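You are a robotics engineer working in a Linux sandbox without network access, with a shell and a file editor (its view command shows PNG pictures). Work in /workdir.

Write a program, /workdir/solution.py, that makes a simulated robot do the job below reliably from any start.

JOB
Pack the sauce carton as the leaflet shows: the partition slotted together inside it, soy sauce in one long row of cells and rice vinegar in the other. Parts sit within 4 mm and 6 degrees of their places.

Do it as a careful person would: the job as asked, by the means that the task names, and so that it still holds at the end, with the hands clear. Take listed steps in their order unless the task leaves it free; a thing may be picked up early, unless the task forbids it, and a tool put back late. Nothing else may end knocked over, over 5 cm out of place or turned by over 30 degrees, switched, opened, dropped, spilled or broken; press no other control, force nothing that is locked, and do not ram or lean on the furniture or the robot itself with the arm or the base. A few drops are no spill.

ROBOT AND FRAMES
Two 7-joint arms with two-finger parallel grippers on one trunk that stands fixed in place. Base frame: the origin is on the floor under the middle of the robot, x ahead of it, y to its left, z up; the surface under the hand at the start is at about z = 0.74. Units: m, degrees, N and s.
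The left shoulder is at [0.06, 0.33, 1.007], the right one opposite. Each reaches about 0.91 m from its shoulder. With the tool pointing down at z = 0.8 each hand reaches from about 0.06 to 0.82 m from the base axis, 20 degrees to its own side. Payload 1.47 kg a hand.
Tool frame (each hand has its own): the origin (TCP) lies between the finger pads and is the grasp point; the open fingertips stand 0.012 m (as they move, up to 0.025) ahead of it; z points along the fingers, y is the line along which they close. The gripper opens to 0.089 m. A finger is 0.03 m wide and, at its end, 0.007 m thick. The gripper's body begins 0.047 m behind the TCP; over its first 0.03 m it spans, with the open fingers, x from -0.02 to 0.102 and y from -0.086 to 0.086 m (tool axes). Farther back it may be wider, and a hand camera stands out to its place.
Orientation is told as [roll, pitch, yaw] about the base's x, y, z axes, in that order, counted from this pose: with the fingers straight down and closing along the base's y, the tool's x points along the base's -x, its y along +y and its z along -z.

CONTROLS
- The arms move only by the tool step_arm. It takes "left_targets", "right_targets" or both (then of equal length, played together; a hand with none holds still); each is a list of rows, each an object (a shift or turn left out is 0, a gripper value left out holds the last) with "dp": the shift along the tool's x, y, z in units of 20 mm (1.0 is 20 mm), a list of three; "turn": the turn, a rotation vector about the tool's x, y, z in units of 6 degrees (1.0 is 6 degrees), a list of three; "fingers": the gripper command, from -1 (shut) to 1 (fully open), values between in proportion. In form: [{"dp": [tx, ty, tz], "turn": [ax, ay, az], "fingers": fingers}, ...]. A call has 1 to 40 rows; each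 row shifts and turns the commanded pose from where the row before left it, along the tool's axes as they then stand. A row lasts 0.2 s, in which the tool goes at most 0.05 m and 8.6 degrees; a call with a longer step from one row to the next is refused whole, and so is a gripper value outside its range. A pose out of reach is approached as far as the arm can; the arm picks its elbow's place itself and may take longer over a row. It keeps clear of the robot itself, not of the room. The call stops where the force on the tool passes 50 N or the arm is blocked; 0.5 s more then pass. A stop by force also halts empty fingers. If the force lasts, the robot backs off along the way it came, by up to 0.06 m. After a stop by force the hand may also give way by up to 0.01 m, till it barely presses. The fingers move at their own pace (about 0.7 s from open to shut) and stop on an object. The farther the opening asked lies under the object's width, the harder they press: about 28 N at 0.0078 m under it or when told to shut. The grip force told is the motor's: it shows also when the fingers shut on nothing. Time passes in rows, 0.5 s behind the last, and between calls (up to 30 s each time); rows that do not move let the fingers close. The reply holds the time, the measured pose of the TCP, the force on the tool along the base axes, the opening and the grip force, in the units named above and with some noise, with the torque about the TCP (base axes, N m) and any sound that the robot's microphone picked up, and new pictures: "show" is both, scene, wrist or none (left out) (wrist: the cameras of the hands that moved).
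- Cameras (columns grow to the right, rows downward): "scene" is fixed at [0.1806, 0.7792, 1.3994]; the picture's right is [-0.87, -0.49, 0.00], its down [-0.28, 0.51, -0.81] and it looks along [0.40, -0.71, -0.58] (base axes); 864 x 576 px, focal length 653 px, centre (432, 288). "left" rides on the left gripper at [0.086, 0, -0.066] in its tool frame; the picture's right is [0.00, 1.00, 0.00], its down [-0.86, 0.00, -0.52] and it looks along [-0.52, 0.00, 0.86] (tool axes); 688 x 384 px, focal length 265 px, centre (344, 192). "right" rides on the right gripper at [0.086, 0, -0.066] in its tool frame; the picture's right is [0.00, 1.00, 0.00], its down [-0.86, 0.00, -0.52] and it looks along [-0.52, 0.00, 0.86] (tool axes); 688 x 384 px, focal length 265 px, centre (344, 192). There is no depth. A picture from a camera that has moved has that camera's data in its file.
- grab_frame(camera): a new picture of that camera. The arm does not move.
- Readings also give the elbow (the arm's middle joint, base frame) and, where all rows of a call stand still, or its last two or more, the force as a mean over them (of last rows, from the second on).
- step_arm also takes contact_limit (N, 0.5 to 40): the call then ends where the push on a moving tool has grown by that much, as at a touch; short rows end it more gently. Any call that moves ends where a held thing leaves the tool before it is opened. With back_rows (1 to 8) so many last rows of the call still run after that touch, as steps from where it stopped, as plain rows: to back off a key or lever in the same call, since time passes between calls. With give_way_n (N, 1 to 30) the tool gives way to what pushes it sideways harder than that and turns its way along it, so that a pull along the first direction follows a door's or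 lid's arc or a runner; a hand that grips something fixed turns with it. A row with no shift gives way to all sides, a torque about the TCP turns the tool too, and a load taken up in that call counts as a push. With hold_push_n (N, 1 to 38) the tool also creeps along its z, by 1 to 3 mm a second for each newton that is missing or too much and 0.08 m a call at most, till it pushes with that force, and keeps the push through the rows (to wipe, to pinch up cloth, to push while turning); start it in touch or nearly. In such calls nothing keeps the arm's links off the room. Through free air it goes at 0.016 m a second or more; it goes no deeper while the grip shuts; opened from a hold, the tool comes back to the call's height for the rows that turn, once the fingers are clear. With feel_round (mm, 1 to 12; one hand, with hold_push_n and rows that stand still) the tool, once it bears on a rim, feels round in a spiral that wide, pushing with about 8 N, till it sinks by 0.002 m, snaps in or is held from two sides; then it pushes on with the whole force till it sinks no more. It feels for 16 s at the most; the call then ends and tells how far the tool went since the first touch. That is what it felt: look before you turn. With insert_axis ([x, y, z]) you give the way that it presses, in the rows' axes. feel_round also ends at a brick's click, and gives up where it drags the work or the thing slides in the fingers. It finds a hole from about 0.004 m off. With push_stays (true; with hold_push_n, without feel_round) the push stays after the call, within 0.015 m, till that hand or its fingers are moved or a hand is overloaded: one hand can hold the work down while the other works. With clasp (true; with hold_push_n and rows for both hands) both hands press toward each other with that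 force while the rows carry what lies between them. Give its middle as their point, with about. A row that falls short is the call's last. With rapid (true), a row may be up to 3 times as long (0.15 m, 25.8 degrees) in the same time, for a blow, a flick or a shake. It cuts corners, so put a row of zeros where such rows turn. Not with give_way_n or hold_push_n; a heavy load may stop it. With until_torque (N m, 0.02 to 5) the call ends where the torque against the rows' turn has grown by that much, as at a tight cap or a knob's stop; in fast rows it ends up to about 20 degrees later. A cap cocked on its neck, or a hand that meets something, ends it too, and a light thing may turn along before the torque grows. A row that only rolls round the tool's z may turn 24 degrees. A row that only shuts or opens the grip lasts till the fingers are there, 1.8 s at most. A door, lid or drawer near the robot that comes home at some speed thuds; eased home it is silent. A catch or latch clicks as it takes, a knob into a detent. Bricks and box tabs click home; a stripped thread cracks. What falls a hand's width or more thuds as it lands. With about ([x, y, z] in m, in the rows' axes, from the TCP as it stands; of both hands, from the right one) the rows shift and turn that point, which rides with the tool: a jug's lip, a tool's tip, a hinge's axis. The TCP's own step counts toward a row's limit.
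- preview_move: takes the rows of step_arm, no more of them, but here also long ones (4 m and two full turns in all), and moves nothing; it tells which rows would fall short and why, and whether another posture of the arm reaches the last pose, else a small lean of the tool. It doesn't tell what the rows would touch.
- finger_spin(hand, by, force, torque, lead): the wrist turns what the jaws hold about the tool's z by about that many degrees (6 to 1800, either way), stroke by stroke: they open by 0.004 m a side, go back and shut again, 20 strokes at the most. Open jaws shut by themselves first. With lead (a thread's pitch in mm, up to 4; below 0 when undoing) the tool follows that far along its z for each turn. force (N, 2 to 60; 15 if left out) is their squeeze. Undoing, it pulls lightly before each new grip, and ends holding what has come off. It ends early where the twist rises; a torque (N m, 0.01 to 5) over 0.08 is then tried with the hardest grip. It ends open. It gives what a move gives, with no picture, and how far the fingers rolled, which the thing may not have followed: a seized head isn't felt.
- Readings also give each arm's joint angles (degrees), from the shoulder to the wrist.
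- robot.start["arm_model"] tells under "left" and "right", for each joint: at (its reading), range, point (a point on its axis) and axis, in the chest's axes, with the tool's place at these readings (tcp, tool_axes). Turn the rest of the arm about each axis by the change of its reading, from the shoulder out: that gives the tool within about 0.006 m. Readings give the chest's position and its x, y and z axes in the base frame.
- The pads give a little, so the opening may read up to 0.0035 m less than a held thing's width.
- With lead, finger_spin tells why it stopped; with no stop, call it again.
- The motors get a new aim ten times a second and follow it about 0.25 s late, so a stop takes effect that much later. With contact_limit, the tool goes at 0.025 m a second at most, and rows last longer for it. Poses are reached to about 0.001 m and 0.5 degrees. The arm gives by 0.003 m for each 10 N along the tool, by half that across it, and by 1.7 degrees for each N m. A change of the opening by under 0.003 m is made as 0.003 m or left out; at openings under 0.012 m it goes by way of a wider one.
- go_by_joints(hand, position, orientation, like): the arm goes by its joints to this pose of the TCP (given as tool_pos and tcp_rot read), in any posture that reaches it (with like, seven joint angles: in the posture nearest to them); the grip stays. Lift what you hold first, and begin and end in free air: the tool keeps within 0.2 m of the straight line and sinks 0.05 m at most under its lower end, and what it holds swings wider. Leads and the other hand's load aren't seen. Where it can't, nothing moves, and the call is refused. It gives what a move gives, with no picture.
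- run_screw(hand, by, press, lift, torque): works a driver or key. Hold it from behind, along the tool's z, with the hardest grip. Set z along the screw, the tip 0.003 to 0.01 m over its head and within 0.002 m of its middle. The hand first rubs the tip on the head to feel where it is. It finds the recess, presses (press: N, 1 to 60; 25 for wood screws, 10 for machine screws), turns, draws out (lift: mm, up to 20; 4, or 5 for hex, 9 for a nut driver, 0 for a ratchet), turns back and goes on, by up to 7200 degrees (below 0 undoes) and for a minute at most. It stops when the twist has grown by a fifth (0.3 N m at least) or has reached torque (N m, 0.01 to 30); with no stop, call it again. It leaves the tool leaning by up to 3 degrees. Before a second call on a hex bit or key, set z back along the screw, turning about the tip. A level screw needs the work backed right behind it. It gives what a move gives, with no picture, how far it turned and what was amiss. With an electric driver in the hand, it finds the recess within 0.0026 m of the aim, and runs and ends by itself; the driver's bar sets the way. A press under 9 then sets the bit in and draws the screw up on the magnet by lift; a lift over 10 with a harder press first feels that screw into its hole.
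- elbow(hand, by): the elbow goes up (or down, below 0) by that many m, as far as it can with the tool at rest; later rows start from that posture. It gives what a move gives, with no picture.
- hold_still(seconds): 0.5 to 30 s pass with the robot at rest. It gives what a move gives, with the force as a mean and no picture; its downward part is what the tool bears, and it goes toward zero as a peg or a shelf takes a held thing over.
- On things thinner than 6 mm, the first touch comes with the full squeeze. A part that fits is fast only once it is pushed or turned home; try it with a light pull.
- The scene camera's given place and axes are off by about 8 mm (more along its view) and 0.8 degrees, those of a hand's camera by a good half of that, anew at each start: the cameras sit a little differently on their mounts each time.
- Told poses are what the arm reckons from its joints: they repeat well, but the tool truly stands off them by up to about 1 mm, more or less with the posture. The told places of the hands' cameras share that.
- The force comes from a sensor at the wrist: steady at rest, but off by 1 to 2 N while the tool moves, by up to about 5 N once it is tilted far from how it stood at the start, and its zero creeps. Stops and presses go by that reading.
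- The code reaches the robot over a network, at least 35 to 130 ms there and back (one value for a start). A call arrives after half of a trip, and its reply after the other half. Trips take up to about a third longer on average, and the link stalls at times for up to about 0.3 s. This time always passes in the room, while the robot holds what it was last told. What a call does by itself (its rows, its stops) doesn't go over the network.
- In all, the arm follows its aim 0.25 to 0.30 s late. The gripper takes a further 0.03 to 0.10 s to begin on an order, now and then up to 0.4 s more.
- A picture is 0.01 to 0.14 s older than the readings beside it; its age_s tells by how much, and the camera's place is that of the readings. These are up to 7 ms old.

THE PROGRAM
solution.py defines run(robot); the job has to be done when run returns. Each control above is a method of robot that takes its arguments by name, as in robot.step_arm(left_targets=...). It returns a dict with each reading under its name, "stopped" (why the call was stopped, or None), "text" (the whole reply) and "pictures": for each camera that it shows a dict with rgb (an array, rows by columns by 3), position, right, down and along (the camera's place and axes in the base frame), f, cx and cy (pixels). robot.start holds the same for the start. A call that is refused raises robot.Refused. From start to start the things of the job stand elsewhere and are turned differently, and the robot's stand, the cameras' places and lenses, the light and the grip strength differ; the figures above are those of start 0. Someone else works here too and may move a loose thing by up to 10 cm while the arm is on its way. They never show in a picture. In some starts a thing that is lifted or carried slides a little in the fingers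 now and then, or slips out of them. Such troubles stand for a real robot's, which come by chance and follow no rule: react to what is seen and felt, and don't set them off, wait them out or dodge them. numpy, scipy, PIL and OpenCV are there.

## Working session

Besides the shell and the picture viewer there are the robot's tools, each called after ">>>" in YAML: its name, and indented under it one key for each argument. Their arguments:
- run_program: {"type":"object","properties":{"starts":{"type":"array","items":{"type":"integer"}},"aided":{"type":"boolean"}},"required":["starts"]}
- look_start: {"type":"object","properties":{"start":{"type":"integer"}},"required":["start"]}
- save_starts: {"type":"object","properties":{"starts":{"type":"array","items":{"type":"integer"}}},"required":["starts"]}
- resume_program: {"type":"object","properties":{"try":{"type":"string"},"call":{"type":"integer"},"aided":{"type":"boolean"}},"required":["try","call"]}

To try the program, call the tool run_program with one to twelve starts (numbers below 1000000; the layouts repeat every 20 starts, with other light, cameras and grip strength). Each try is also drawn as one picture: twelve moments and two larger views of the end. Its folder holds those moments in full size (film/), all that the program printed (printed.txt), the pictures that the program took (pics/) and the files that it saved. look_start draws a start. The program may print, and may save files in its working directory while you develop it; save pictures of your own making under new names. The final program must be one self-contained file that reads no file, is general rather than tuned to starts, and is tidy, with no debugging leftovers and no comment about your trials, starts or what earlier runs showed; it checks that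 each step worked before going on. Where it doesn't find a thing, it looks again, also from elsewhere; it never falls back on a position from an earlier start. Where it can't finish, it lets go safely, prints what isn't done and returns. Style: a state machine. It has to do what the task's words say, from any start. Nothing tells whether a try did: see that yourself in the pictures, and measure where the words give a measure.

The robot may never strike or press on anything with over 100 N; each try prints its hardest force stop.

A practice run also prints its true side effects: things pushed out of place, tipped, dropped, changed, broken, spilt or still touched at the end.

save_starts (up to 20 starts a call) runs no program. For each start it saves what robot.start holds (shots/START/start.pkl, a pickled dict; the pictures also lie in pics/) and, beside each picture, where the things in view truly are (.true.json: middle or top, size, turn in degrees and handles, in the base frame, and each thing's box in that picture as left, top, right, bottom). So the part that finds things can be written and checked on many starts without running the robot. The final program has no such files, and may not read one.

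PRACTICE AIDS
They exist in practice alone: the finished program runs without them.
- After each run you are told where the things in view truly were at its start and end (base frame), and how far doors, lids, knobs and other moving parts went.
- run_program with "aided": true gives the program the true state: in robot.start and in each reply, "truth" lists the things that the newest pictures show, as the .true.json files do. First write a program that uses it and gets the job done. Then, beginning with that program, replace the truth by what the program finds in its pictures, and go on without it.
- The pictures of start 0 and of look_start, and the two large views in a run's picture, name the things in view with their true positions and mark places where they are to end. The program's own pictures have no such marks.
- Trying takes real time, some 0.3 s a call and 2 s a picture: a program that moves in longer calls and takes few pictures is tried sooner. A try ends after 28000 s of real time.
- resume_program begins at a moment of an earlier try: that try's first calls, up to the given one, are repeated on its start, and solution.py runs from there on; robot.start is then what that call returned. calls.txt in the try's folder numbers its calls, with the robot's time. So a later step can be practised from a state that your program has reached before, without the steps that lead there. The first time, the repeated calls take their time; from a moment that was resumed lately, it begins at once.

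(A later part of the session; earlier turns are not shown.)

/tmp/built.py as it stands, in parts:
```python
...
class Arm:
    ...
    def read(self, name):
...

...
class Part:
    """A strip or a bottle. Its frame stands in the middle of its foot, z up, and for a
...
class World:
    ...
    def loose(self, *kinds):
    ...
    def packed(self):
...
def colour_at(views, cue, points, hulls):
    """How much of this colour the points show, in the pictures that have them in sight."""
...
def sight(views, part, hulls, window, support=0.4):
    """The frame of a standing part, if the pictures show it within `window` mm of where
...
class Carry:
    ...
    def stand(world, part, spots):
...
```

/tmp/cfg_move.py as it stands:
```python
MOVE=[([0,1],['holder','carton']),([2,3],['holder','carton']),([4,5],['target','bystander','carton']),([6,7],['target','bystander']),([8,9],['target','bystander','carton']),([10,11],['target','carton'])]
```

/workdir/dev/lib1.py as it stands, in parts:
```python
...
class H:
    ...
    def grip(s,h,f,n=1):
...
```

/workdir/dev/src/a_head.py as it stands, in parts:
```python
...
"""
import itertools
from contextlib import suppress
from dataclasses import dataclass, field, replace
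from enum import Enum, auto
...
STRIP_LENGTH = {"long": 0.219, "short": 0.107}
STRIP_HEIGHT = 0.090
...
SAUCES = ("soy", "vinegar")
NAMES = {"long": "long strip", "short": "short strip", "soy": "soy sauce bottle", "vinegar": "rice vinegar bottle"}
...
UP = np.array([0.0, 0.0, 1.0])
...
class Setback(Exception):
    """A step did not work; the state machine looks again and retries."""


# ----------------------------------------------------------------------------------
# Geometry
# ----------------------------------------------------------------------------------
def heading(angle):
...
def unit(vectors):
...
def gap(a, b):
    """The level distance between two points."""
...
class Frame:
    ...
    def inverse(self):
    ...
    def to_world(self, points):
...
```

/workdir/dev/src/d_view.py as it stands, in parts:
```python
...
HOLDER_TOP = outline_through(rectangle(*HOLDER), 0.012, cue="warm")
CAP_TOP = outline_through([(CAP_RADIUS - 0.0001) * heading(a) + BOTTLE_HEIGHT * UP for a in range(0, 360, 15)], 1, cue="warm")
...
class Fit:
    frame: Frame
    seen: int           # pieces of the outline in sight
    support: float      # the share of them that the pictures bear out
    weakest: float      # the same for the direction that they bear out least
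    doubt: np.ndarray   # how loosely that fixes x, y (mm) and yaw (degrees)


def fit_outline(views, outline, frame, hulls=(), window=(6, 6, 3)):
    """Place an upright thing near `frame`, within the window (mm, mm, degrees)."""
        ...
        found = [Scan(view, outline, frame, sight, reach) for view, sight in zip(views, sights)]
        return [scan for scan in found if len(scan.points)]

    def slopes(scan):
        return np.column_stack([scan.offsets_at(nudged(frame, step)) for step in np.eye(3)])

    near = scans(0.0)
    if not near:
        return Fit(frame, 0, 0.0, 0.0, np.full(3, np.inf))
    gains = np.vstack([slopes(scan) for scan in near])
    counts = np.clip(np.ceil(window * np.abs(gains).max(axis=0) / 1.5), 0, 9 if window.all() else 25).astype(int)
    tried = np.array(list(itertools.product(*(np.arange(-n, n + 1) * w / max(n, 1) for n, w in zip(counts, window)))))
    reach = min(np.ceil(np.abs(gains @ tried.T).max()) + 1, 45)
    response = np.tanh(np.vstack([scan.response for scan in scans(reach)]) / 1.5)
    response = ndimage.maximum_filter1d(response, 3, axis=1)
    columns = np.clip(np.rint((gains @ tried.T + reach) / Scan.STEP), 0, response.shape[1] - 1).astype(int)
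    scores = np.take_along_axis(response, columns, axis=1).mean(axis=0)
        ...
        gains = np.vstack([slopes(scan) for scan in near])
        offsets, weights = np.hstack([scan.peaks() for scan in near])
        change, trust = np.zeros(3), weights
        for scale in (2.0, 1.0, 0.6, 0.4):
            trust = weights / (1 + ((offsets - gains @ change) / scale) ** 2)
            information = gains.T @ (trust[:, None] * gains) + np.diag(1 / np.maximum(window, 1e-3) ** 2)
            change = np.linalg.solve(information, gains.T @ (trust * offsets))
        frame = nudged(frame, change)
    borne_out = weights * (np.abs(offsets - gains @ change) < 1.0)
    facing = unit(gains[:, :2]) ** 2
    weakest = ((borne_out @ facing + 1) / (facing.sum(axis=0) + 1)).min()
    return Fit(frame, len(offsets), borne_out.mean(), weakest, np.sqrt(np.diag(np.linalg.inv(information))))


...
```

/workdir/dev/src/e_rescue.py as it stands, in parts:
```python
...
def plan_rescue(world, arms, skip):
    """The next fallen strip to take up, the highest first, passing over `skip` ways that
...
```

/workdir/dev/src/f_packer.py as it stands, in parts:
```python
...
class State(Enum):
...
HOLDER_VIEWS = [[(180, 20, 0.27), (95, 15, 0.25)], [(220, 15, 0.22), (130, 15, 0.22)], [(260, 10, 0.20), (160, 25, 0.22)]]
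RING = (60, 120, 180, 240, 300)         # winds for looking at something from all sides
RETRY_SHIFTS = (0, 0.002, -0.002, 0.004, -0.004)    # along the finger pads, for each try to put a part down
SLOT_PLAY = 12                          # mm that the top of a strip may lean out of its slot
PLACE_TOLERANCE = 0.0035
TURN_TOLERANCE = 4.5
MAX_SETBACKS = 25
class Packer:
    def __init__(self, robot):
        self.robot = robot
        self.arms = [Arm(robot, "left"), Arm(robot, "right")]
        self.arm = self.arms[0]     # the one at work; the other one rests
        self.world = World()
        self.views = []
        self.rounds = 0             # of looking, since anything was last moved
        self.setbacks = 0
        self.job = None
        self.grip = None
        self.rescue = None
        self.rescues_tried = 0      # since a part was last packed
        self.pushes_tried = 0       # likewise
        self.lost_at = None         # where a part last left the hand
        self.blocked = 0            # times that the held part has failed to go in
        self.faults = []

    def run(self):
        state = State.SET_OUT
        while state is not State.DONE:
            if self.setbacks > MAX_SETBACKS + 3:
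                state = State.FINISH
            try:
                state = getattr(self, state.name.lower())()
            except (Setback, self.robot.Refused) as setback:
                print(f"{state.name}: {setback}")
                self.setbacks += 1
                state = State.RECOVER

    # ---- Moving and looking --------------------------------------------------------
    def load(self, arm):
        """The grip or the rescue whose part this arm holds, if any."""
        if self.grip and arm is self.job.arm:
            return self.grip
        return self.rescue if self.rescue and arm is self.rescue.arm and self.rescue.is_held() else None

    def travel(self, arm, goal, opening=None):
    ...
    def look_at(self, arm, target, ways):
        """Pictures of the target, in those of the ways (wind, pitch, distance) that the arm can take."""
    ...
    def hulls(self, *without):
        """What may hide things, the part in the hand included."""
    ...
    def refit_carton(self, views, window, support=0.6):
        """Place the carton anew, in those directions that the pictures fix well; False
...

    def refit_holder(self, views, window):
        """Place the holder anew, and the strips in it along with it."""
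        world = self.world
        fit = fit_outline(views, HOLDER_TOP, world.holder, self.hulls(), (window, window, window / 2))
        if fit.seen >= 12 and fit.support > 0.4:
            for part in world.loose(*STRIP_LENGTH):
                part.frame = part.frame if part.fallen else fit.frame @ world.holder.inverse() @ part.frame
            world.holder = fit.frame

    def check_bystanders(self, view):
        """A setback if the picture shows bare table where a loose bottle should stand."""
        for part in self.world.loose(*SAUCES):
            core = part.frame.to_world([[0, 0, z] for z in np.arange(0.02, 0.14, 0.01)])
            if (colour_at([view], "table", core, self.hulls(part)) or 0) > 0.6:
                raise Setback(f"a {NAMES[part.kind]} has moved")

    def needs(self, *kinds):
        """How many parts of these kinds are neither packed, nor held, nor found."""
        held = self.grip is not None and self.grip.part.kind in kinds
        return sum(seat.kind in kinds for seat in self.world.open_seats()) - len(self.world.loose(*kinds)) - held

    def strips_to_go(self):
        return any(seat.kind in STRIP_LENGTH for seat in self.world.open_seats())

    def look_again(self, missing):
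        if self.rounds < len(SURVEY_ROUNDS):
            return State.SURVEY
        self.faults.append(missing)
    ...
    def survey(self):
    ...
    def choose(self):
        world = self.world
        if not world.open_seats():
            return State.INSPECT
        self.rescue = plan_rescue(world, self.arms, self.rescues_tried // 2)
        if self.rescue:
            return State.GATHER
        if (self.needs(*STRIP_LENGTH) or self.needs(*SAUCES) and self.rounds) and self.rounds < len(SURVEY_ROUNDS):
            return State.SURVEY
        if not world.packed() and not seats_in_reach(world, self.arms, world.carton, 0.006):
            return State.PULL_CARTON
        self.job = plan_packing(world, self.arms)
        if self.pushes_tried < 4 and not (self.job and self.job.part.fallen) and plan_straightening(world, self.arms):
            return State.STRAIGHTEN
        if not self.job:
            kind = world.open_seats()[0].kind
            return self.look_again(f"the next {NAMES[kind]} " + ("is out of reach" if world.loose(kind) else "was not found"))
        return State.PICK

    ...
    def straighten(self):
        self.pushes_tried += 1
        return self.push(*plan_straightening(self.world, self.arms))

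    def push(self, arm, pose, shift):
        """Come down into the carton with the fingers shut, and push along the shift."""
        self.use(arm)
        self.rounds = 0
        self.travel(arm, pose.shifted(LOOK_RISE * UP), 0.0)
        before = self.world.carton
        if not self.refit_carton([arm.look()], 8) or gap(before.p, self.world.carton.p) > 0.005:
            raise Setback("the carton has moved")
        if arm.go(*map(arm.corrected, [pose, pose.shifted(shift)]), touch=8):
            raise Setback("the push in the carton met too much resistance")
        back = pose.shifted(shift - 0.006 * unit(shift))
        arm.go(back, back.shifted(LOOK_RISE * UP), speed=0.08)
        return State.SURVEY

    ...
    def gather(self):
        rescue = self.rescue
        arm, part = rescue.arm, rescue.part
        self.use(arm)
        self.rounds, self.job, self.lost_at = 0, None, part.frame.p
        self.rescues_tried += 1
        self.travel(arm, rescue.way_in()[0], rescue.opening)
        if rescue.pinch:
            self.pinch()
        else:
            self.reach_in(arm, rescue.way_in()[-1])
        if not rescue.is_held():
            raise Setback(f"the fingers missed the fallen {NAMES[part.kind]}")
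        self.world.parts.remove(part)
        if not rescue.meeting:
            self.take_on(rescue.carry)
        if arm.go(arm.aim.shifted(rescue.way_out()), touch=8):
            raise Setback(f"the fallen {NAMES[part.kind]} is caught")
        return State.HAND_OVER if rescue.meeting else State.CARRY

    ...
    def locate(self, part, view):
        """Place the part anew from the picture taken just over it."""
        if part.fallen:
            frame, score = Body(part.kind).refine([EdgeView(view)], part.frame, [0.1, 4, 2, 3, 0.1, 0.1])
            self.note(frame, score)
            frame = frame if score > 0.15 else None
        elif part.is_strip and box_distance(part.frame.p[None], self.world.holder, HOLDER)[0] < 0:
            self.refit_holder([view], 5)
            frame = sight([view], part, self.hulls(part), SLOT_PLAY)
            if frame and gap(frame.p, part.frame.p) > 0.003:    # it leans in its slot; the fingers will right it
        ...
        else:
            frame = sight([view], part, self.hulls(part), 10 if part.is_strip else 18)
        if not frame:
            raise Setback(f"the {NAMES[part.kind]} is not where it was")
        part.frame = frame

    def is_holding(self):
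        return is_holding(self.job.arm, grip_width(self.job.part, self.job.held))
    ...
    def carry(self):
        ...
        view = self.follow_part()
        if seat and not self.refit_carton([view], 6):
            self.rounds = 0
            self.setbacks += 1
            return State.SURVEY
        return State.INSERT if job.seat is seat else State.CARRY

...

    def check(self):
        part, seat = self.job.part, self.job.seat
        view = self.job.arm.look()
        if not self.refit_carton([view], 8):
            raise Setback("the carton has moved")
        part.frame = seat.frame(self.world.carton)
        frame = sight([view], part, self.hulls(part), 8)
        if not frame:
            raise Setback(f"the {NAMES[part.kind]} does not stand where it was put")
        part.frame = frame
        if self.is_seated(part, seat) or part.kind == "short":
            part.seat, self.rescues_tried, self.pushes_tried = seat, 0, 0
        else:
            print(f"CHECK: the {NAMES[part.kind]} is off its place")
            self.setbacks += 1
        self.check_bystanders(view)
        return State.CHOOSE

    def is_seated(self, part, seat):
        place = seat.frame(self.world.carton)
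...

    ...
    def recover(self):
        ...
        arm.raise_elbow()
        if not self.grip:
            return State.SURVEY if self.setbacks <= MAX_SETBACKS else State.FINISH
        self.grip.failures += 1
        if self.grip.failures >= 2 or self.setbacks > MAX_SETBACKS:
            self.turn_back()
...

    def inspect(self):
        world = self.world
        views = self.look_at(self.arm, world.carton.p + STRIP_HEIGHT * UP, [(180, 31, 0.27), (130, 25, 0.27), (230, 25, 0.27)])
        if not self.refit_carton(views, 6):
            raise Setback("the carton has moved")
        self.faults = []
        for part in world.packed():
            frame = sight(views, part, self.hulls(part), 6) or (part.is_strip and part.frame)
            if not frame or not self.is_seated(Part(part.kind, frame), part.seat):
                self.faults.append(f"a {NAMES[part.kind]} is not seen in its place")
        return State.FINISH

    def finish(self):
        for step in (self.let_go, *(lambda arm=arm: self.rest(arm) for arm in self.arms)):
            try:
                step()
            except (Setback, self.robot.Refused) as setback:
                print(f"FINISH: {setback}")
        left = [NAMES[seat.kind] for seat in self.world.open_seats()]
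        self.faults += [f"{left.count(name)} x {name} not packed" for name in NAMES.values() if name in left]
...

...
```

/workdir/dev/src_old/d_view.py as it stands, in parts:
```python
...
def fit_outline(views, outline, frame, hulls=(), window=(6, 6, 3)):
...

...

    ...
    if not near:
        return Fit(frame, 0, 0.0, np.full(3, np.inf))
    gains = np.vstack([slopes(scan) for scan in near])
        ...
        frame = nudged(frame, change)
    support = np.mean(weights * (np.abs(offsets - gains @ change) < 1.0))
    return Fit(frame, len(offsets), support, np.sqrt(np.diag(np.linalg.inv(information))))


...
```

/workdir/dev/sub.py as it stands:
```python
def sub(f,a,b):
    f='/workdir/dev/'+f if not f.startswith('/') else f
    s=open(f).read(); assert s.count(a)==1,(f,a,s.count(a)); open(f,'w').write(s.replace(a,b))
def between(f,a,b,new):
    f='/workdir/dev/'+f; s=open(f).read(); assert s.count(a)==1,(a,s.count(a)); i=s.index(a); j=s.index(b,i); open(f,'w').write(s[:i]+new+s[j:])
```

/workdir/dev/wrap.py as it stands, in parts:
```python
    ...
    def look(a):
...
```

```bash
cd /workdir; python3 - <<'E'
exec(open('/workdir/dev/sub.py').read())
sub('src/d_view.py','''    weakest: float      # the same for the direction that they bear out least
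''','')
s=open('/workdir/dev/src/d_view.py').read().replace('Fit(frame, 0, 0.0, 0.0, np.full(3, np.inf))','Fit(frame, 0, 0.0, np.full(3, np.inf))'); open('/workdir/dev/src/d_view.py','w').write(s)
sub('src/d_view.py','''    borne_out = weights * (np.abs(offsets - gains @ change) < 1.0)
    facing = unit(gains[:, :2]) ** 2
    weakest = ((borne_out @ facing + 1) / (facing.sum(axis=0) + 1)).min()
    return Fit(frame, len(offsets), borne_out.mean(), weakest, np.sqrt(np.diag(np.linalg.inv(information))))
''','''    support = np.mean(weights * (np.abs(offsets - gains @ change) < 1.0))
    return Fit(frame, len(offsets), support, np.sqrt(np.diag(np.linalg.inv(information))))
''')
sub('src/a_head.py','import itertools\n','import itertools\nfrom collections import Counter\n')
sub('src/a_head.py','''looks again and retries."""
''','''looks again and retries."""


class Moved(Setback):
    """Something is not where it was seen, so the table has to be surveyed anew."""
''')
F='src/f_packer.py'
sub(F,'PLACE_TOLERANCE = 0.0035','PLACE_TOLERANCE = 0.003')
sub(F,'''        self.setbacks = 0
        self.job = None
''','''        self.setbacks = 0
        self.setback = None         # the latest
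        self.tries = Counter()      # of each remedy, since a part was last packed
        self.inspections = 0
        self.job = None
''')
sub(F,'''        self.rescues_tried = 0      # since a part was last packed
        self.pushes_tried = 0       # likewise
''','')
sub(F,'''                self.setbacks += 1
                state = State.RECOVER
''','''                self.setbacks += 1
                self.setback, state = setback, State.RECOVER

    def alarm(self, what):
        """A close look disagrees with the survey. If two new surveys have not changed that,
        it is the look that is at fault, and the hand goes on by touch."""
        self.tries[what] += 1
        if self.tries[what] <= 2:
            raise Moved(what)
''')
between(F,'    def refit_holder(self, views, window):','    def needs(self','''    def refit_holder(self, views, window):
        """Place the holder anew, and the strips in it along with it; False if it is not
        within `window` mm of where it was."""
        world = self.world
        fit = fit_outline(views, HOLDER_TOP, world.holder, self.hulls(), (window, window, window / 2))
        if fit.seen >= 12 and fit.support > 0.4:
            for part in world.loose(*STRIP_LENGTH):
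                part.frame = part.frame if part.fallen else fit.frame @ world.holder.inverse() @ part.frame
            world.holder = fit.frame
        return fit.seen < 12 or fit.support > 0.6

    def check_carton(self, view):
        """Place the carton anew by its rim. The bottles in it hide that, so their caps must agree, too."""
        stayed = self.refit_carton([view], 8)
        caps = [fit_outline([view], CAP_TOP, part.frame, self.hulls(part), (6, 6, 0))
                for part in self.world.packed() if not part.is_strip]
        if not stayed or sum(cap.support - 0.5 for cap in caps if cap.seen >= 16) < 0:
            self.alarm("the carton has moved")

    def check_bystanders(self, view):
        """See that the picture shows no bare table where a loose bottle should stand."""
        for part in self.world.loose(*SAUCES):
            core = part.frame.to_world([[0, 0, z] for z in np.arange(0.02, 0.14, 0.01)])
            if (colour_at([view], "table", core, self.hulls(part)) or 0) > 0.6:
                self.alarm(f"a {NAMES[part.kind]} has moved")

''')
sub(F,'plan_rescue(world, self.arms, self.rescues_tried // 2)','plan_rescue(world, self.arms, self.tries["rescue"] // 2)')
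sub(F,'if self.pushes_tried < 4 and','if self.tries["push"] < 4 and')
sub(F,'self.pushes_tried += 1','self.tries["push"] += 1')
sub(F,'self.rescues_tried += 1','self.tries["rescue"] += 1')
sub(F,'''        if not self.refit_carton([arm.look()], 8) or gap(before.p, self.world.carton.p) > 0.005:
            raise Setback("the carton has moved")
''','''        self.check_carton(arm.look())
        if gap(before.p, self.world.carton.p) > 0.005:
            raise Moved("the carton has shifted")
''')
sub(F,'''            self.refit_holder([view], 5)
            frame =''','''            if not self.refit_holder([view], 5):
                self.alarm("the strip holder has moved")
            frame =''')
sub(F,'''        if not frame:
            raise Setback(f"the {NAMES[part.kind]} is not where it was")
        part.frame = frame

    def is_holding''','''        if not frame:
            self.alarm(f"the {NAMES[part.kind]} is not where it was")
        part.frame = frame or part.frame

    def is_holding''')
sub(F,'''        if seat and not self.refit_carton([view], 6):
            self.rounds = 0
            self.setbacks += 1
            return State.SURVEY
''','''        if seat:
            self.check_carton(view)
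''')
between(F,'    def check(self):','    def is_seated','''    def check(self):
        part, seat = self.job.part, self.job.seat
        view = self.job.arm.look()
        self.check_carton(view)
        part.frame = seat.frame(self.world.carton)
        frame = sight([view], part, self.hulls(part), 8)
        if not frame:
            raise Setback(f"the {NAMES[part.kind]} does not stand where it was put")
        part.frame = frame
        if self.is_seated(part, seat) or part.kind == "short" or self.tries["reseat"] == 2:
            part.seat = seat
            self.tries.clear()
        else:
            print(f"CHECK: the {NAMES[part.kind]} is off its place")
            self.tries["reseat"] += 1
        self.check_bystanders(view)
        return State.CHOOSE

''')
sub(F,'''        if not self.grip:
            return State.SURVEY if self.setbacks <= MAX_SETBACKS else State.FINISH
        self.grip.failures += 1
''','''        if self.setbacks <= MAX_SETBACKS and (not self.grip or isinstance(self.setback, Moved)):
            return State.SURVEY
        if not self.grip:
            return State.FINISH
        self.grip.failures += 1
''')
between(F,'    def inspect(self):','    def finish(self):','''    def inspect(self):
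        """Look over the full carton. A bottle that stands off its place is put in anew."""
        world = self.world
        views = self.look_at(self.arm, world.carton.p + STRIP_HEIGHT * UP, INSPECTION_VIEWS)
        if not self.refit_carton(views, 6):
            self.alarm("the carton has moved")
        self.inspections += 1
        self.faults = []
        for part in world.packed():
            frame = sight(views, part, self.hulls(part), 6) or (part.is_strip and part.frame)
            if frame and self.is_seated(Part(part.kind, frame), part.seat):
                continue
            if frame and not part.is_strip and self.inspections < 3:
                part.frame, part.seat = frame, None
                return State.CHOOSE
            self.faults.append(f"a {NAMES[part.kind]} is not seen in its place")
        return State.FINISH

''')
sub(F,'RING = (','INSPECTION_VIEWS = [(180, 31, 0.27), (130, 25, 0.27), (230, 25, 0.27)]\nRING = (')
E
grep -n "_tried" dev/src/*.py dev/wrap.py; dev/build.sh x /tmp/cfg_move.py; cat dev/src/e_rescue.py | head -160
```

```text
2484 solution.py
# ----------------------------------------------------------------------------------
# Planning how to take up a fallen strip
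# ----------------------------------------------------------------------------------
PINCH_OPENING = 0.056
PINCH_WIDTH = 0.0505
FACE_OPENING = 0.022


def top_holds(kind, depth=0.008):
    """Ways to hold a strip by its top edge, from which it can be packed; the middle first."""
    return [Pose(np.array([x, 0, STRIP_HEIGHT - depth]), yaw, pitch).frame.inverse()
            for x in (0, 0.035, -0.035, 0.085, -0.085) if abs(x) < STRIP_LENGTH[kind] / 2
            for pitch in (0, 15, 30, -15) for yaw in (0, 180)]


def corner_holds(kind, depth):
    """Ways to hold a strip by its faces at one of its corners."""
    corners = [(STRIP_HEIGHT - depth, pitch) for pitch in range(30, 121, 15)] + [(depth, pitch) for pitch in range(60, 211, 15)]
    hands = [Pose(np.array([STRIP_LENGTH[kind] / 2 - depth, 0, z]), 0, pitch).frame for z, pitch in corners]
    return [(end @ hand @ wrist).inverse() for hand, end, wrist in itertools.product(hands, EITHER_WAY, EITHER_WAY)]


def pinch_holds(kind):
    """Ways to pinch a strip that lies on its face: the edge of one finger in the mouth of
    a slot, and that of the other on the end of the strip beside it."""
    slot = np.array([SLOTS[kind][-1], 0, STRIP_HEIGHT * (kind == "long")])
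    mouth = Frame(slot, turned(roll=180 * (kind == "long")))
    across, _, inward = turned(pitch=-13).T
    hands = []
    for pitch, down in itertools.product((0, -15, -30, -45, 15, 30), np.array([[0, 1, 0], [0, -1, 0]])):
        tips = Frame(np.array([0.0035, 0, 0.004]) + PINCH_OPENING / 2 * across + CARD / 2 * down,
                     np.column_stack([inward, np.cross(down, inward), down]) @ turned(pitch=pitch))
        hands.append(mouth @ tips @ upright([-FINGER_WIDTH / 2, 0, -fingertip(PINCH_OPENING)]))
    return [(end @ hand @ wrist).inverse() for hand, end, wrist in itertools.product(hands, EITHER_WAY, EITHER_WAY)]


@dataclass
class Rescue:
    """A way to take up a fallen strip, and the carry that follows. With a `meeting`
    (the strip's frame there), the other hand takes it over for that carry."""
    arm: Arm
    part: Part
    held: Frame
    pinch: bool
    carry: Carry = None
    meeting: Frame = None

    @property
    def opening(self):
        return PINCH_OPENING if self.pinch else FACE_OPENING

    def is_held(self):
        return is_holding(self.arm, PINCH_WIDTH if self.pinch else CARD)

    def way_in(self):
        """The hand's poses on its way to the strip; the last is the grasp."""
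        pick = self.arm.unwound(pose_of(self.part.frame @ self.held.inverse(), 0))
        if not self.pinch:
            return [pick.shifted(-0.06 * pick.frame.R[:, 2]), pick]
        edgewise = unit(at_height(pick.frame.R[:, 0], 0))
        inward = self.part.frame.R[:, 2] * (-1 if self.part.kind == "long" else 1)
        outside = pick.shifted(-0.008 * np.sign(edgewise @ inward) * edgewise)
        return [outside.shifted(0.06 * UP), outside, pick]

    def way_out(self):
        """The shift that frees the strip: along its slots if these are steep, else straight up."""
        axis = self.part.frame.R[:, 2]
        return LIFT * (axis * np.sign(axis[2]) if abs(axis[2]) > 0.7 else UP)

    def cost(self):
        """Steep fingers are better, so is the nearer arm, and a pinched strip is best held under the camera."""
        out_of_sight = self.pinch and self.held.to_world(STRIP_HEIGHT / 2 * UP)[0] < 0
        return round(self.way_in()[0].frame.R[2, 2], 1) + 0.2 * gap(self.arm.shoulder, self.part.frame.p) + 0.3 * out_of_sight

    def is_open(self, world, margin):
        """Whether the hand can get to the strip and away with it. A pinch goes right down
        to what the strip lies on, so it is judged a little above that."""
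        path = self.way_in()
        path.append(path[-1].shifted(self.way_out()))
        if path[0].frame.R[2, 2] > -0.5 or min(map(self.arm.slack, path)) < 0.01:
            return False
        balls = gripper_balls(self.opening)
        balls[:, 3] += np.where(balls[:, 3] > 0.01, margin, 0.002)
        path = [pose.shifted(0.004 * self.pinch * UP) for pose in path]
        return world.without(self.part).clearance_along(path, balls) >= 0


def plan_meeting(world, rescue, other_arm, held):
    """The strip's frame for a handover in the air: both hands slant down to it alike,
    each from its own side. None if they would be in each other's way."""
    giver, taker = rescue.held.inverse(), held.inverse()
    first, second = moved_balls(giver, gripper_balls(rescue.opening)), moved_balls(taker, gripper_balls(0.030))
    gaps = np.linalg.norm(first[:, None, :3] - second[:, :3], axis=2) - first[:, None, 3] - second[:, 3]
    a, b = giver.R[:, 2], taker.R[:, 2]
    if gaps.min() < 0.008 or a @ b < -0.5:
        return None
    for swing, x in itertools.product((0, 25, -25), (0.42, 0.36)):
        axes = Rotation.align_vectors([-UP, heading(swing - 90 * rescue.arm.sign)], unit(np.array([a + b, a - b])))[0].as_matrix()
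        frame = Frame(np.array([x, 0, 1.03]) - axes @ (giver.p + taker.p) / 2, axes)
        poses = [(arm, arm.unwound(pose_of(frame @ hand, 0))) for arm, hand in ((rescue.arm, giver), (other_arm, taker))]
        if (all(arm.slack(pose) > 0.02 and abs(arm.wind(pose) - 180) < 110 for arm, pose in poses)
                and world.clearance(moved_balls(frame, np.vstack([first, second]))) > 0.03):
            return frame
    return None


def rescues(world, arms, part, seat):
    """The ways to take a fallen strip to a seat, or without one to a free spot; best first."""
    rest = world.without(part)
    spots = free_spots(rest, (0.45, 0.0))
    spots.sort(key=lambda spot: -min(rest.distance(at_height(spot.p, 1.0)[None] - 0.14 * UP)[0], 0.11))

    def carry_for(arm, held):
        """Should the strip not go into its seat, it is set down on the free spot."""
        def can_place(frame, seat):
            return placings(rest, arm, Part(part.kind, frame), held, frame, seat)

        if seat and not can_place(seat.frame(world.carton), seat):
            return None
        spot = next((spot for spot in spots[:60] if can_place(spot, None)), None)
        return spot and Carry(arm, Part(part.kind, spot), held, None, spot, seat)

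    def open_ways(holds, pinch, margin):
        ways = [Rescue(arm, part, held, pinch) for held in holds for arm in arms]
        return (way for way in sorted(ways, key=Rescue.cost) if way.is_open(world, margin))

    for margin in (0.012, 0.005):
        for way in itertools.chain(*(open_ways(top_holds(part.kind, depth), False, margin) for depth in (0.008, -0.008))):
            way.carry = carry_for(way.arm, way.held)
            if way.carry:
                yield way
        for way in itertools.chain(*(open_ways(corner_holds(part.kind, depth), False, margin) for depth in (0.010, 0.0)),
                                   open_ways(pinch_holds(part.kind), True, margin)):
            taker = next(arm for arm in arms if arm is not way.arm)
            for held in top_holds(part.kind):
                way.meeting = plan_meeting(rest, way, taker, held)
                way.carry = way.meeting and carry_for(taker, held)
                if way.carry:
                    yield way
                    break


def plan_rescue(world, arms, skip):
    """The next fallen strip to take up, the highest first, passing over `skip` ways that
    have been tried. One whose turn has not come is moved only if it is at the carton."""
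    seat = world.open_seats()[0]
    for part in sorted((part for part in world.loose(*STRIP_LENGTH) if part.fallen), key=lambda part: -part.middle[2]):
        points = moved_balls(part.frame, part.balls())[:, :3]
        if part.kind == seat.kind or box_distance(points, world.carton, CARTON).min() < 0.03:
            ways = list(itertools.islice(rescues(world, arms, part, seat if part.kind == seat.kind else None), skip + 1))
            if ways:
                return ways[-1]
    return None
```

```bash
cd /workdir && cat dev/build.sh && cat /tmp/cfg_move.py /tmp/cfg.py; wc -l dev/src/*.py solution.py; cat dev/brief.sh
```

```text
#!/bin/bash
cd /workdir; cat dev/src/*.py > /tmp/final.py
if [ "$1" == final ]; then cp /tmp/final.py solution.py; else cat /tmp/final.py dev/wrap.py $2 > solution.py; fi
python3 -m pyflakes /tmp/final.py 2>/dev/null; python3 -c "import ast;ast.parse(open('solution.py').read())"; wc -l solution.py
MOVE=[([0,1],['holder','carton']),([2,3],['holder','carton']),([4,5],['target','bystander','carton']),([6,7],['target','bystander']),([8,9],['target','bystander','carton']),([10,11],['target','carton'])]
DROP=dict(which=[[k] for k in range(4,12)],end=False)
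import builtins
print=lambda *a,**k: builtins.print(*a,**k) if k or 'on purpose' not in str(a) else None
   169 dev/src/a_head.py
   169 dev/src/b_arm.py
   173 dev/src/c_world.py
   276 dev/src/d_view.py
   151 dev/src/d_vsearch.py
   229 dev/src/d_wfallen.py
    74 dev/src/e_grip.py
   252 dev/src/e_plan.py
   155 dev/src/e_rescue.py
   715 dev/src/f_packer.py
  2484 solution.py
  4847 total
#!/bin/bash
for d in /workdir/runs/$1_*; do echo "== $(basename $d)"; grep -v -E '^(long|short|soy|vinegar) |^     seen|^   end|^LOWS|^peak|^finish|^inspect \[\]|^survey.*shots 0 7.*EXAMINE|^examine.*1, .short.: 3, .soy.: 4, .vinegar.: 4' $d/log.txt | cut -c1-${2:-170}; grep -E '^     seen' $d/log.txt | python3 -c "
import sys,re,numpy as np
m=0
for l in sys.stdin:
    r=re.search(r'TRUE \[(.*?)\]',l)
    if r: m=max(m,np.linalg.norm([float(x) for x in r.group(1).split()]))
print('   max err %.1f'%m)"; done
```

```bash
cd /workdir && cat dev/src/a_head.py dev/src/b_arm.py dev/src/c_world.py
```

```text
"""Pack the sauce carton: slot the partition together inside it, then fill one long
row of cells with soy sauce and the other with rice vinegar.

Lengths are in metres and angles in degrees, in the robot's base frame unless a name
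says otherwise.
"""
import itertools
from collections import Counter
from contextlib import suppress
from dataclasses import dataclass, field, replace
from enum import Enum, auto
from functools import cached_property

import cv2
import numpy as np
from scipy import ndimage
from scipy.optimize import least_squares
from scipy.spatial.transform import Rotation

# ----------------------------------------------------------------------------------
# The things and the gripper
# ----------------------------------------------------------------------------------
TABLE = 0.74                       # height of the table top
CARD = 0.004                       # thickness of the carton's and the strips' card
CARTON = np.array([0.229, 0.117, 0.066])
STRIP_LENGTH = {"long": 0.219, "short": 0.107}
STRIP_HEIGHT = 0.090
SLOTS = {"long": (-0.05625, 0.0, 0.05625), "short": (0.0,)}     # they open upward in the long strip, downward in a short one
CELL = np.array([0.05625, 0.0565])  # distance between cells, along and across the carton
HOLDER = np.array([0.250, 0.215, 0.026])
HOLDER_SLOTS = [("long", [0.0, 0.025, 0.010]), ("short", [0.058, -0.035, 0.010]),
                ("short", [-0.058, -0.090, 0.010]), ("short", [-0.058, 0.090, 0.010])]
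BOTTLE_HEIGHT = 0.150
BOTTLE_RADIUS = 0.024
CAP_RADIUS = 0.0133
BOTTLE_PROFILE = np.array([[0.000, BOTTLE_RADIUS], [0.072, BOTTLE_RADIUS], [0.090, 0.0210], [0.108, 0.0150],
                           [0.120, 0.0115], [0.128, CAP_RADIUS], [BOTTLE_HEIGHT, CAP_RADIUS]])
LEAFLET = np.array([0.420, 0.152, 0.265])   # width, and the depth and height of its slope
LEAFLET_BASE = np.array([0.420, 0.193, 0.004])
FULL_OPENING = 0.0888
FINGER_WIDTH = 0.030

SAUCES = ("soy", "vinegar")
NAMES = {"long": "long strip", "short": "short strip", "soy": "soy sauce bottle", "vinegar": "rice vinegar bottle"}

ORIGIN = np.zeros(3)
UP = np.array([0.0, 0.0, 1.0])
POINTING_DOWN = np.diag([-1.0, 1.0, -1.0])


class Setback(Exception):
    """A step did not work; the state machine looks again and retries."""


class Moved(Setback):
    """Something is not where it was seen, so the table has to be surveyed anew."""


# ----------------------------------------------------------------------------------
# Geometry
# ----------------------------------------------------------------------------------
def heading(angle):
    """The level unit vector at this angle from the x axis."""
    return np.array([np.cos(np.radians(angle)), np.sin(np.radians(angle)), 0.0])


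def bearing(vector):
    return float(np.degrees(np.arctan2(vector[1], vector[0])))


def wrap(angle, period=360.0):
    return (angle + period / 2) % period - period / 2


def unit(vectors):
    return vectors / np.maximum(np.linalg.norm(vectors, axis=-1, keepdims=True), 1e-12)


def at_height(point, z):
    return np.array([point[0], point[1], z])


def gap(a, b):
    """The level distance between two points."""
    return float(np.hypot(a[0] - b[0], a[1] - b[1]))


def turned(yaw=0.0, pitch=0.0, roll=0.0):
    cy, cp, cr = np.cos(np.radians([yaw, pitch, roll]))
    sy, sp, sr = np.sin(np.radians([yaw, pitch, roll]))
    return np.array([[cy * cp, cy * sp * sr - sy * cr, cy * sp * cr + sy * sr],
                     [sy * cp, sy * sp * sr + cy * cr, sy * sp * cr - cy * sr],
                     [-sp, cp * sr, cp * cr]])


@dataclass(frozen=True, eq=False)
class Frame:
    """A rigid placement: origin p, and axes in the columns of R."""
    p: np.ndarray
    R: np.ndarray

    def __matmul__(self, other):
        return Frame(self.p + self.R @ other.p, self.R @ other.R)

    def inverse(self):
        return Frame(-self.R.T @ self.p, self.R.T)

    def to_world(self, points):
        return np.asarray(points) @ self.R.T + self.p

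    def to_local(self, points):
        return (np.asarray(points) - self.p) @ self.R

    @property
    def yaw(self):
        return bearing(self.R[:, 0])

    @property
    def lean(self):
        return float(np.degrees(np.arccos(np.clip(self.R[2, 2], -1, 1))))


def upright(point, yaw=0.0):
    return Frame(np.asarray(point, float), turned(yaw))


EITHER_WAY = (upright(ORIGIN), upright(ORIGIN, 180))


@dataclass(frozen=True, eq=False)
class Pose:
    """A pose of a hand. The yaw is not wrapped, so it also tells how the wrist is
    wound; the pitch tips the fingers toward the side that the camera is on."""
    p: np.ndarray
    yaw: float
    pitch: float = 0.0
    roll: float = 0.0

    @property
    def frame(self):
        return Frame(self.p, turned(self.yaw, self.pitch, self.roll) @ POINTING_DOWN)

    def shifted(self, shift):
        return replace(self, p=self.p + shift)

    def at_height(self, z):
        return replace(self, p=at_height(self.p, z))

    def turn_to(self, other):
        return float(np.linalg.norm([other.yaw - self.yaw, other.pitch - self.pitch, other.roll - self.roll]))

    def toward(self, other, share):
        return Pose(*(a + share * (b - a) for a, b in zip(vars(self).values(), vars(other).values())))


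def pose_of(frame, near_yaw):
    roll, pitch, yaw = Rotation.from_matrix(frame.R @ POINTING_DOWN).as_euler("xyz", degrees=True)
    return Pose(frame.p, near_yaw + wrap(yaw - near_yaw), pitch, roll)


def waypoints(poses, step, turn):
    """The poses along a path, at most `step` and `turn` apart, without the first."""
    out = []
    for a, b in zip(poses, poses[1:]):
        count = max(1, int(np.ceil(max(np.linalg.norm(b.p - a.p) / step, a.turn_to(b) / turn))))
        out += [a.toward(b, (k + 1) / count) for k in range(count)]
    return out


# ----------------------------------------------------------------------------------
# Arms
# ----------------------------------------------------------------------------------
class Arm:
    """One arm: what it can reach, and moves that check where they ended."""

    MAX_ROWS = 40
    WIND_MARGIN = 20.0

    def __init__(self, robot, side):
        self.robot, self.side = robot, side
        self.sign = 1.0 if side == "left" else -1.0
        model = robot.start["arm_model"][side]
        joints = np.array(model["point"])
        axis = np.array(model["axis"][6])
        lever = np.array(model["tcp"]) - joints[5]
        self.shoulder = joints[0] + robot.start["chest position"]
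        self.upper_arm, self.forearm = np.linalg.norm(joints[3] - joints[1]), np.linalg.norm(joints[4] - joints[3])
        self.tool_length = abs(lever @ axis)
        self.wrist_offset = np.linalg.norm(np.cross(lever, axis))
        self.reading = robot.start
        start = self.tool
        self.aim = pose_of(start, self.yaw_for(start.p, self.read("joint angles")[6] + 180.0))
        self.mount = start.inverse() @ told_camera(robot.start["pictures"][side])
        self.calibrated = False

    def read(self, name):
        return self.reading[f"{self.side}_{name}"]

    @property
    def tool(self):
        roll, pitch, yaw = self.read("tcp_rot")
        return Frame(np.array(self.read("tool_pos")), turned(yaw, pitch, roll) @ POINTING_DOWN)

    @property
    def pose(self):
        return pose_of(self.tool, self.aim.yaw)

    @property
    def opening(self):
        return self.read("width")

    # The wind is the hand's yaw counted from the wrist's end stop, where the camera
    # faces the shoulder; at 180 the camera is on the far side.
    def yaw_for(self, point, wind):
        return bearing(point - self.shoulder) + self.sign * wind

    def wind(self, pose):
        return self.sign * (pose.yaw - bearing(pose.p - self.shoulder))

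    def unwound(self, pose):
        """The same pose with the yaw at which the wrist can take it."""
        return replace(pose, yaw=self.yaw_for(pose.p, self.wind(pose) % 360.0))

    def slack(self, pose):
        """How much farther the arm could stretch in this pose; below 0 it can't take it."""
        if not self.WIND_MARGIN <= self.wind(pose) <= 360.0 - self.WIND_MARGIN:
            return -1.0
        axis = pose.frame.R[:, 2]
        root = pose.p - self.tool_length * axis - self.shoulder
        along = root @ axis
        wrist = np.hypot(along, np.linalg.norm(root - along * axis) - self.wrist_offset)
        if wrist < 0.17 or gap(root, (0, 0)) < 0.16:
            return -1.0
        # With the elbow on top, the wrist must not bend straight up: it would twist to its stop on the way.
        droop = np.arccos(min(1.0, (wrist ** 2 + self.forearm ** 2 - self.upper_arm ** 2) / (2 * wrist * self.forearm)))
        _, sideways, upward = axis @ turned(bearing(root), np.degrees(droop - np.arctan2(root[2], gap(root, (0, 0)))))
        if upward > 0.6 * abs(sideways) - 0.1:
            return -1.0
        return self.upper_arm + self.forearm - 0.008 - wrist

    def rows(self, poses, step, turn):
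        rows, last = [], self.aim.frame
        for pose in waypoints([self.aim, *poses], step, turn):
            change = last.inverse() @ pose.frame
            spin = Rotation.from_matrix(change.R).as_rotvec(degrees=True)
            rows.append(({"dp": list(change.p / 0.02), "turn": list(spin / 6.0)}, pose))
            last = pose.frame
        return rows

    def send(self, rows, **options):
        self.reading = self.robot.step_arm(**{f"{self.side}_targets": rows}, **options)
        return self.reading["stopped"]

    def go(self, *poses, speed=0.2, opening=None, touch=None):
        """Move through the poses. With `touch` (N), stop at a push that strong and
        return True. Any other stop, or a miss of the last pose, is a setback."""
        rows = self.rows(poses, speed * 0.2, 8.0)
        if opening is not None:
            rows[0][0]["fingers"] = 2 * opening / FULL_OPENING - 1
        options = {"contact_limit": touch} if touch else {}
        for first in range(0, len(rows), self.MAX_ROWS):
            batch = rows[first:first + self.MAX_ROWS]
            stopped = self.send([row for row, _ in batch], **options)
            path = [self.aim] + [pose for _, pose in batch]
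            nearest = min(path, key=self.miss)
            if touch and stopped and "as much as was asked" in stopped:
                self.aim = replace(nearest, p=self.tool.p)
                return True
            self.aim = path[-1]
            if stopped or self.miss(self.aim) > 0.003:
                stopped = stopped or self.send([{}, {}])
                # Rows count from the commanded pose, and that is where the hand is unless something holds it back.
                if stopped or np.linalg.norm(self.read("ft_force")) < 8:
                    self.aim = pose_of(self.tool, nearest.yaw)
            if stopped or self.miss(path[-1]) > 0.007:
                raise Setback(f"the {self.side} arm did not get to its pose" + (f": {stopped}" if stopped else ""))
        return False

    def miss(self, pose):
        """How far the hand is from a pose, with a turn counted at 0.1 m from the tool."""
        tool, wanted = self.tool, pose.frame
        return np.linalg.norm(tool.p - wanted.p) + 0.07 * np.linalg.norm(tool.R - wanted.R)

    def corrected(self, pose):
        """The aim that makes up for the arm's present sag on the way to a near pose."""
        now, aim = self.pose, self.aim
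        return Pose(pose.p + aim.p - now.p, pose.yaw + aim.yaw - now.yaw,
                    pose.pitch + aim.pitch - now.pitch, pose.roll + aim.roll - now.roll)

    def settle(self, pose):
        """Go to a near pose, and once more by what the readings say is still missing."""
        self.go(self.corrected(pose), speed=0.1)
        if self.miss(pose) > 0.0004:
            self.go(self.corrected(pose), speed=0.1)

    def set_fingers(self, opening):
        """Open or shut the fingers, and wait until they are at rest."""
        self.send([{"fingers": 2 * opening / FULL_OPENING - 1}])
        for _ in range(3):
            before = self.opening
            if abs(before - opening) < 0.002 or self.read("grasp_force") > 10:
                break
            self.send([{}])
        if self.reading["stopped"]:
            self.aim = self.pose

    def wait(self, seconds):
        self.reading = self.robot.hold_still(seconds=seconds)

    def look(self):
        self.send([{}], show="wrist")
        return View(self.reading["pictures"][self.side], self.tool, self.opening, self.mount, self.side)

    def rest_pose(self, pitch=0.0):
        """Out of the other arm's way and high over everything."""
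        point = np.array([0.30, 0.50 * self.sign, 1.10])
        return Pose(point, self.yaw_for(point, 180), pitch)

    def straighten(self):
        """Go to the rest pose by the joints, into the posture with the elbow on top."""
        pose, joints = self.rest_pose(), self.read("joint angles")
        like = [-self.sign * bearing(pose.p - self.shoulder), joints[1], 0, joints[3], 0, joints[5], 0]
        self.reading = self.robot.go_by_joints(hand=self.side, position=list(pose.p),
                                               orientation=[0, 0, wrap(pose.yaw)], like=like)
        self.aim = pose if self.miss(pose) < 0.005 else pose_of(self.tool, pose.yaw)

    def is_twisted(self):
        """Whether the upper arm or the forearm has rolled nearly to its stop, or the wrist has flipped."""
        joints = self.read("joint angles")
        return max(abs(joints[2]), abs(joints[4])) > 140 or joints[5] < 0

    def raise_elbow(self):
        """Keep the elbow on top: when it swings out, the shoulder joint runs to its stop."""
        wrist = self.tool.to_world(-self.tool_length * UP) - self.shoulder
        if abs((self.read("elbow") - self.shoulder) @ np.cross(UP, unit(at_height(wrist, 0)))) > 0.05:
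            self.reading = self.robot.elbow(hand=self.side, by=0.2)


# ----------------------------------------------------------------------------------
# What is on the table, and what a hand may run into
# ----------------------------------------------------------------------------------
@dataclass(frozen=True)
class Seat:
    """The place of a part in the carton, counted in cells from the carton's middle."""
    kind: str
    along: float = 0.0
    across: float = 0.0

    def frame(self, carton):
        return carton @ upright([*(CELL * (self.along, self.across)), CARD], 90 if self.kind == "short" else 0)


SEATS = ([Seat("long")] + [Seat("short", along) for along in (0, 1, -1)]
         + [Seat(kind, along, across) for kind, across in zip(SAUCES, (0.5, -0.5)) for along in (1.5, 0.5, -0.5, -1.5)])


@dataclass(eq=False)
class Part:
    """A strip or a bottle. Its frame stands in the middle of its foot, z up, and for a
    strip x along its length. It has a seat once it is packed."""
    kind: str
    frame: Frame
    seat: Seat = None
    fallen: bool = False    # a bottle that does not stand, or a strip that is neither in the holder nor in a seat

    @property
    def is_strip(self):
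        return self.kind in STRIP_LENGTH

    @property
    def size(self):
        return np.array([STRIP_LENGTH[self.kind], CARD, STRIP_HEIGHT])

    @property
    def middle(self):
        return self.frame.to_world((STRIP_HEIGHT if self.is_strip else BOTTLE_HEIGHT) / 2 * UP)

    def balls(self):
        """Balls (x, y, z, radius) in its own frame that together stand for its shape."""
        if self.is_strip:
            half = STRIP_LENGTH[self.kind] / 2 - CARD
            return np.array([[x, 0, z, CARD] for x in np.linspace(-half, half, 9)
                             for z in np.linspace(CARD, STRIP_HEIGHT - CARD, 4)])
        foot = [[*(0.018 * heading(a))[:2], 0.006, 0.006] for a in range(0, 360, 45)]
        body = [[0, 0, z, BOTTLE_RADIUS] for z in (0.024, 0.05, 0.075)]
        return np.array(foot + body + [[0, 0, z, 0.016] for z in (0.110, 0.138)])

    def hulls(self):
        """The corners of convex bodies that together stand for its shape."""
        if self.is_strip:
            return [box_corners(self.frame, self.size)]
        rings = [[r * heading(a) + z * UP for a in range(0, 360, 30)] for z, r in BOTTLE_PROFILE]
        return [self.frame.to_world(np.vstack(piece)) for piece in (rings[:4], rings[3:])]

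    def distance(self, points):
        if self.is_strip:
            return box_distance(points, self.frame, self.size)
        local = self.frame.to_local(points)
        side = np.hypot(local[:, 0], local[:, 1]) - np.interp(local[:, 2], *BOTTLE_PROFILE.T)
        end = np.abs(local[:, 2] - BOTTLE_HEIGHT / 2) - BOTTLE_HEIGHT / 2
        return np.hypot(np.maximum(side, 0), np.maximum(end, 0)) + np.minimum(np.maximum(side, end), 0)


def box_distance(points, foot, size):
    """The signed distance from a box whose bottom face is centred on the frame `foot`."""
    over = np.abs(foot.to_local(points) - size[2] / 2 * UP) - size / 2
    return np.linalg.norm(np.maximum(over, 0), axis=1) + np.minimum(over.max(axis=1), 0)


def box_corners(foot, size):
    return foot.to_world(size * np.array(list(itertools.product((-0.5, 0.5), (-0.5, 0.5), (0, 1)))))


def carton_walls(carton):
    length, width, height = CARTON
    return ([(carton @ upright([0, side * (width - CARD) / 2, 0]), np.array([length, CARD, height]))
             for side in (1, -1)]
            + [(carton @ upright([side * (length - CARD) / 2, 0, 0]), np.array([CARD, width, height]))
               for side in (1, -1)])


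def leaflet_boxes(leaflet):
    """The slanted board and its base; the leaflet's frame is on its front foot, y to its back."""
    slope = np.degrees(np.arctan2(LEAFLET[1], LEAFLET[2]))
    return [(leaflet @ Frame(ORIGIN, turned(roll=-slope)), np.array([LEAFLET[0], 0.008, np.hypot(*LEAFLET[1:])])),
            (leaflet @ upright([0, LEAFLET_BASE[1] / 2, 0]), LEAFLET_BASE)]


def fingertip(opening):
    """How far the fingertips stand ahead of the tool point."""
    return 0.025 - 0.013 * (opening / FULL_OPENING) ** 2


def gripper_balls(opening):
    """Balls (x, y, z, radius) in the tool frame that stand for the gripper and its camera."""
    half, tip = opening / 2, fingertip(opening)
    finger = [[x, half + r, tip - back, r] for x in (-0.011, 0, 0.011)
              for back, r in ((0.004, 0.004), (0.014, 0.005), (0.026, 0.006), (0.038, 0.007))]
    links = [[x, half + 0.014, tip - 0.052, 0.011] for x in (-0.008, 0.008)]
    links += [[0, 0.028 + 0.7 * half, tip - 0.076, 0.021], [0, 0.038 + 0.5 * half, -0.075, 0.026],
              [0, 0.018, -0.105, 0.040], [0, 0.018, -0.140, 0.040]]
    side = np.array(finger + links)
    rest = [[0.094, 0, -0.079, 0.028], [0.065, 0, -0.110, 0.020], [-0.060, 0, -0.135, 0.030],
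            [0, 0, -0.190, 0.050], [0, 0, -0.250, 0.065]]
    return np.vstack([side, side * [1, -1, 1, 1], rest])


def moved_balls(frame, balls):
    return np.column_stack([frame.to_world(balls[:, :3]), balls[:, 3]])


def lowest(balls):
    return (balls[:, 2] - balls[:, 3]).min()


@dataclass
class World:
    """Where the things were last seen. `bare` lists points with bare table around them."""
    carton: Frame = None
    holder: Frame = None
    leaflet: Frame = None
    parts: list = field(default_factory=list)
    bare: list = field(default_factory=list)

    def loose(self, *kinds):
        return [part for part in self.parts if part.kind in kinds and not part.seat]

    def packed(self):
        return [part for part in self.parts if part.seat]

    def open_seats(self):
        return [seat for seat in SEATS if all(part.seat != seat for part in self.parts)]

    def move_carton(self, carton):
        """Take in a new place of the carton; what is packed goes with it. While it is
        empty, its y axis (the side of the soy sauce) points away from the robot."""
        if self.packed():
            carton = upright(carton.p, self.carton.yaw + wrap(carton.yaw - self.carton.yaw, 180))
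            for part in self.packed():
                part.frame = carton @ self.carton.inverse() @ part.frame
        elif carton.R[:, 1] @ heading(20) < 0:
            carton = carton @ upright(ORIGIN, 180)
        self.carton = carton

    def boxes(self):
        return ((carton_walls(self.carton) if self.carton else [])
                + ([(self.holder, HOLDER)] if self.holder else [])
                + (leaflet_boxes(self.leaflet) if self.leaflet else []))

    def without(self, *parts):
        return replace(self, parts=[part for part in self.parts if part not in parts])

    def hulls(self):
        return [box_corners(*box) for box in self.boxes()] + [hull for part in self.parts for hull in part.hulls()]

    def distance(self, points):
        """The signed distance of each point from the nearest thing."""
        distances = [points[:, 2] - TABLE]
        distances += [box_distance(points, *box) for box in self.boxes()]
        distances += [part.distance(points) for part in self.parts]
        return np.min(distances, axis=0)

    def clearance(self, balls):
        """The smallest gap between these balls and anything on the table."""
        return float((self.distance(balls[:, :3]) - balls[:, 3]).min())

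    def clearance_along(self, poses, balls):
        steps = [poses[0]] + waypoints(poses, 0.012, 6.0)
        return self.clearance(np.vstack([moved_balls(pose.frame, balls) for pose in steps]))
```

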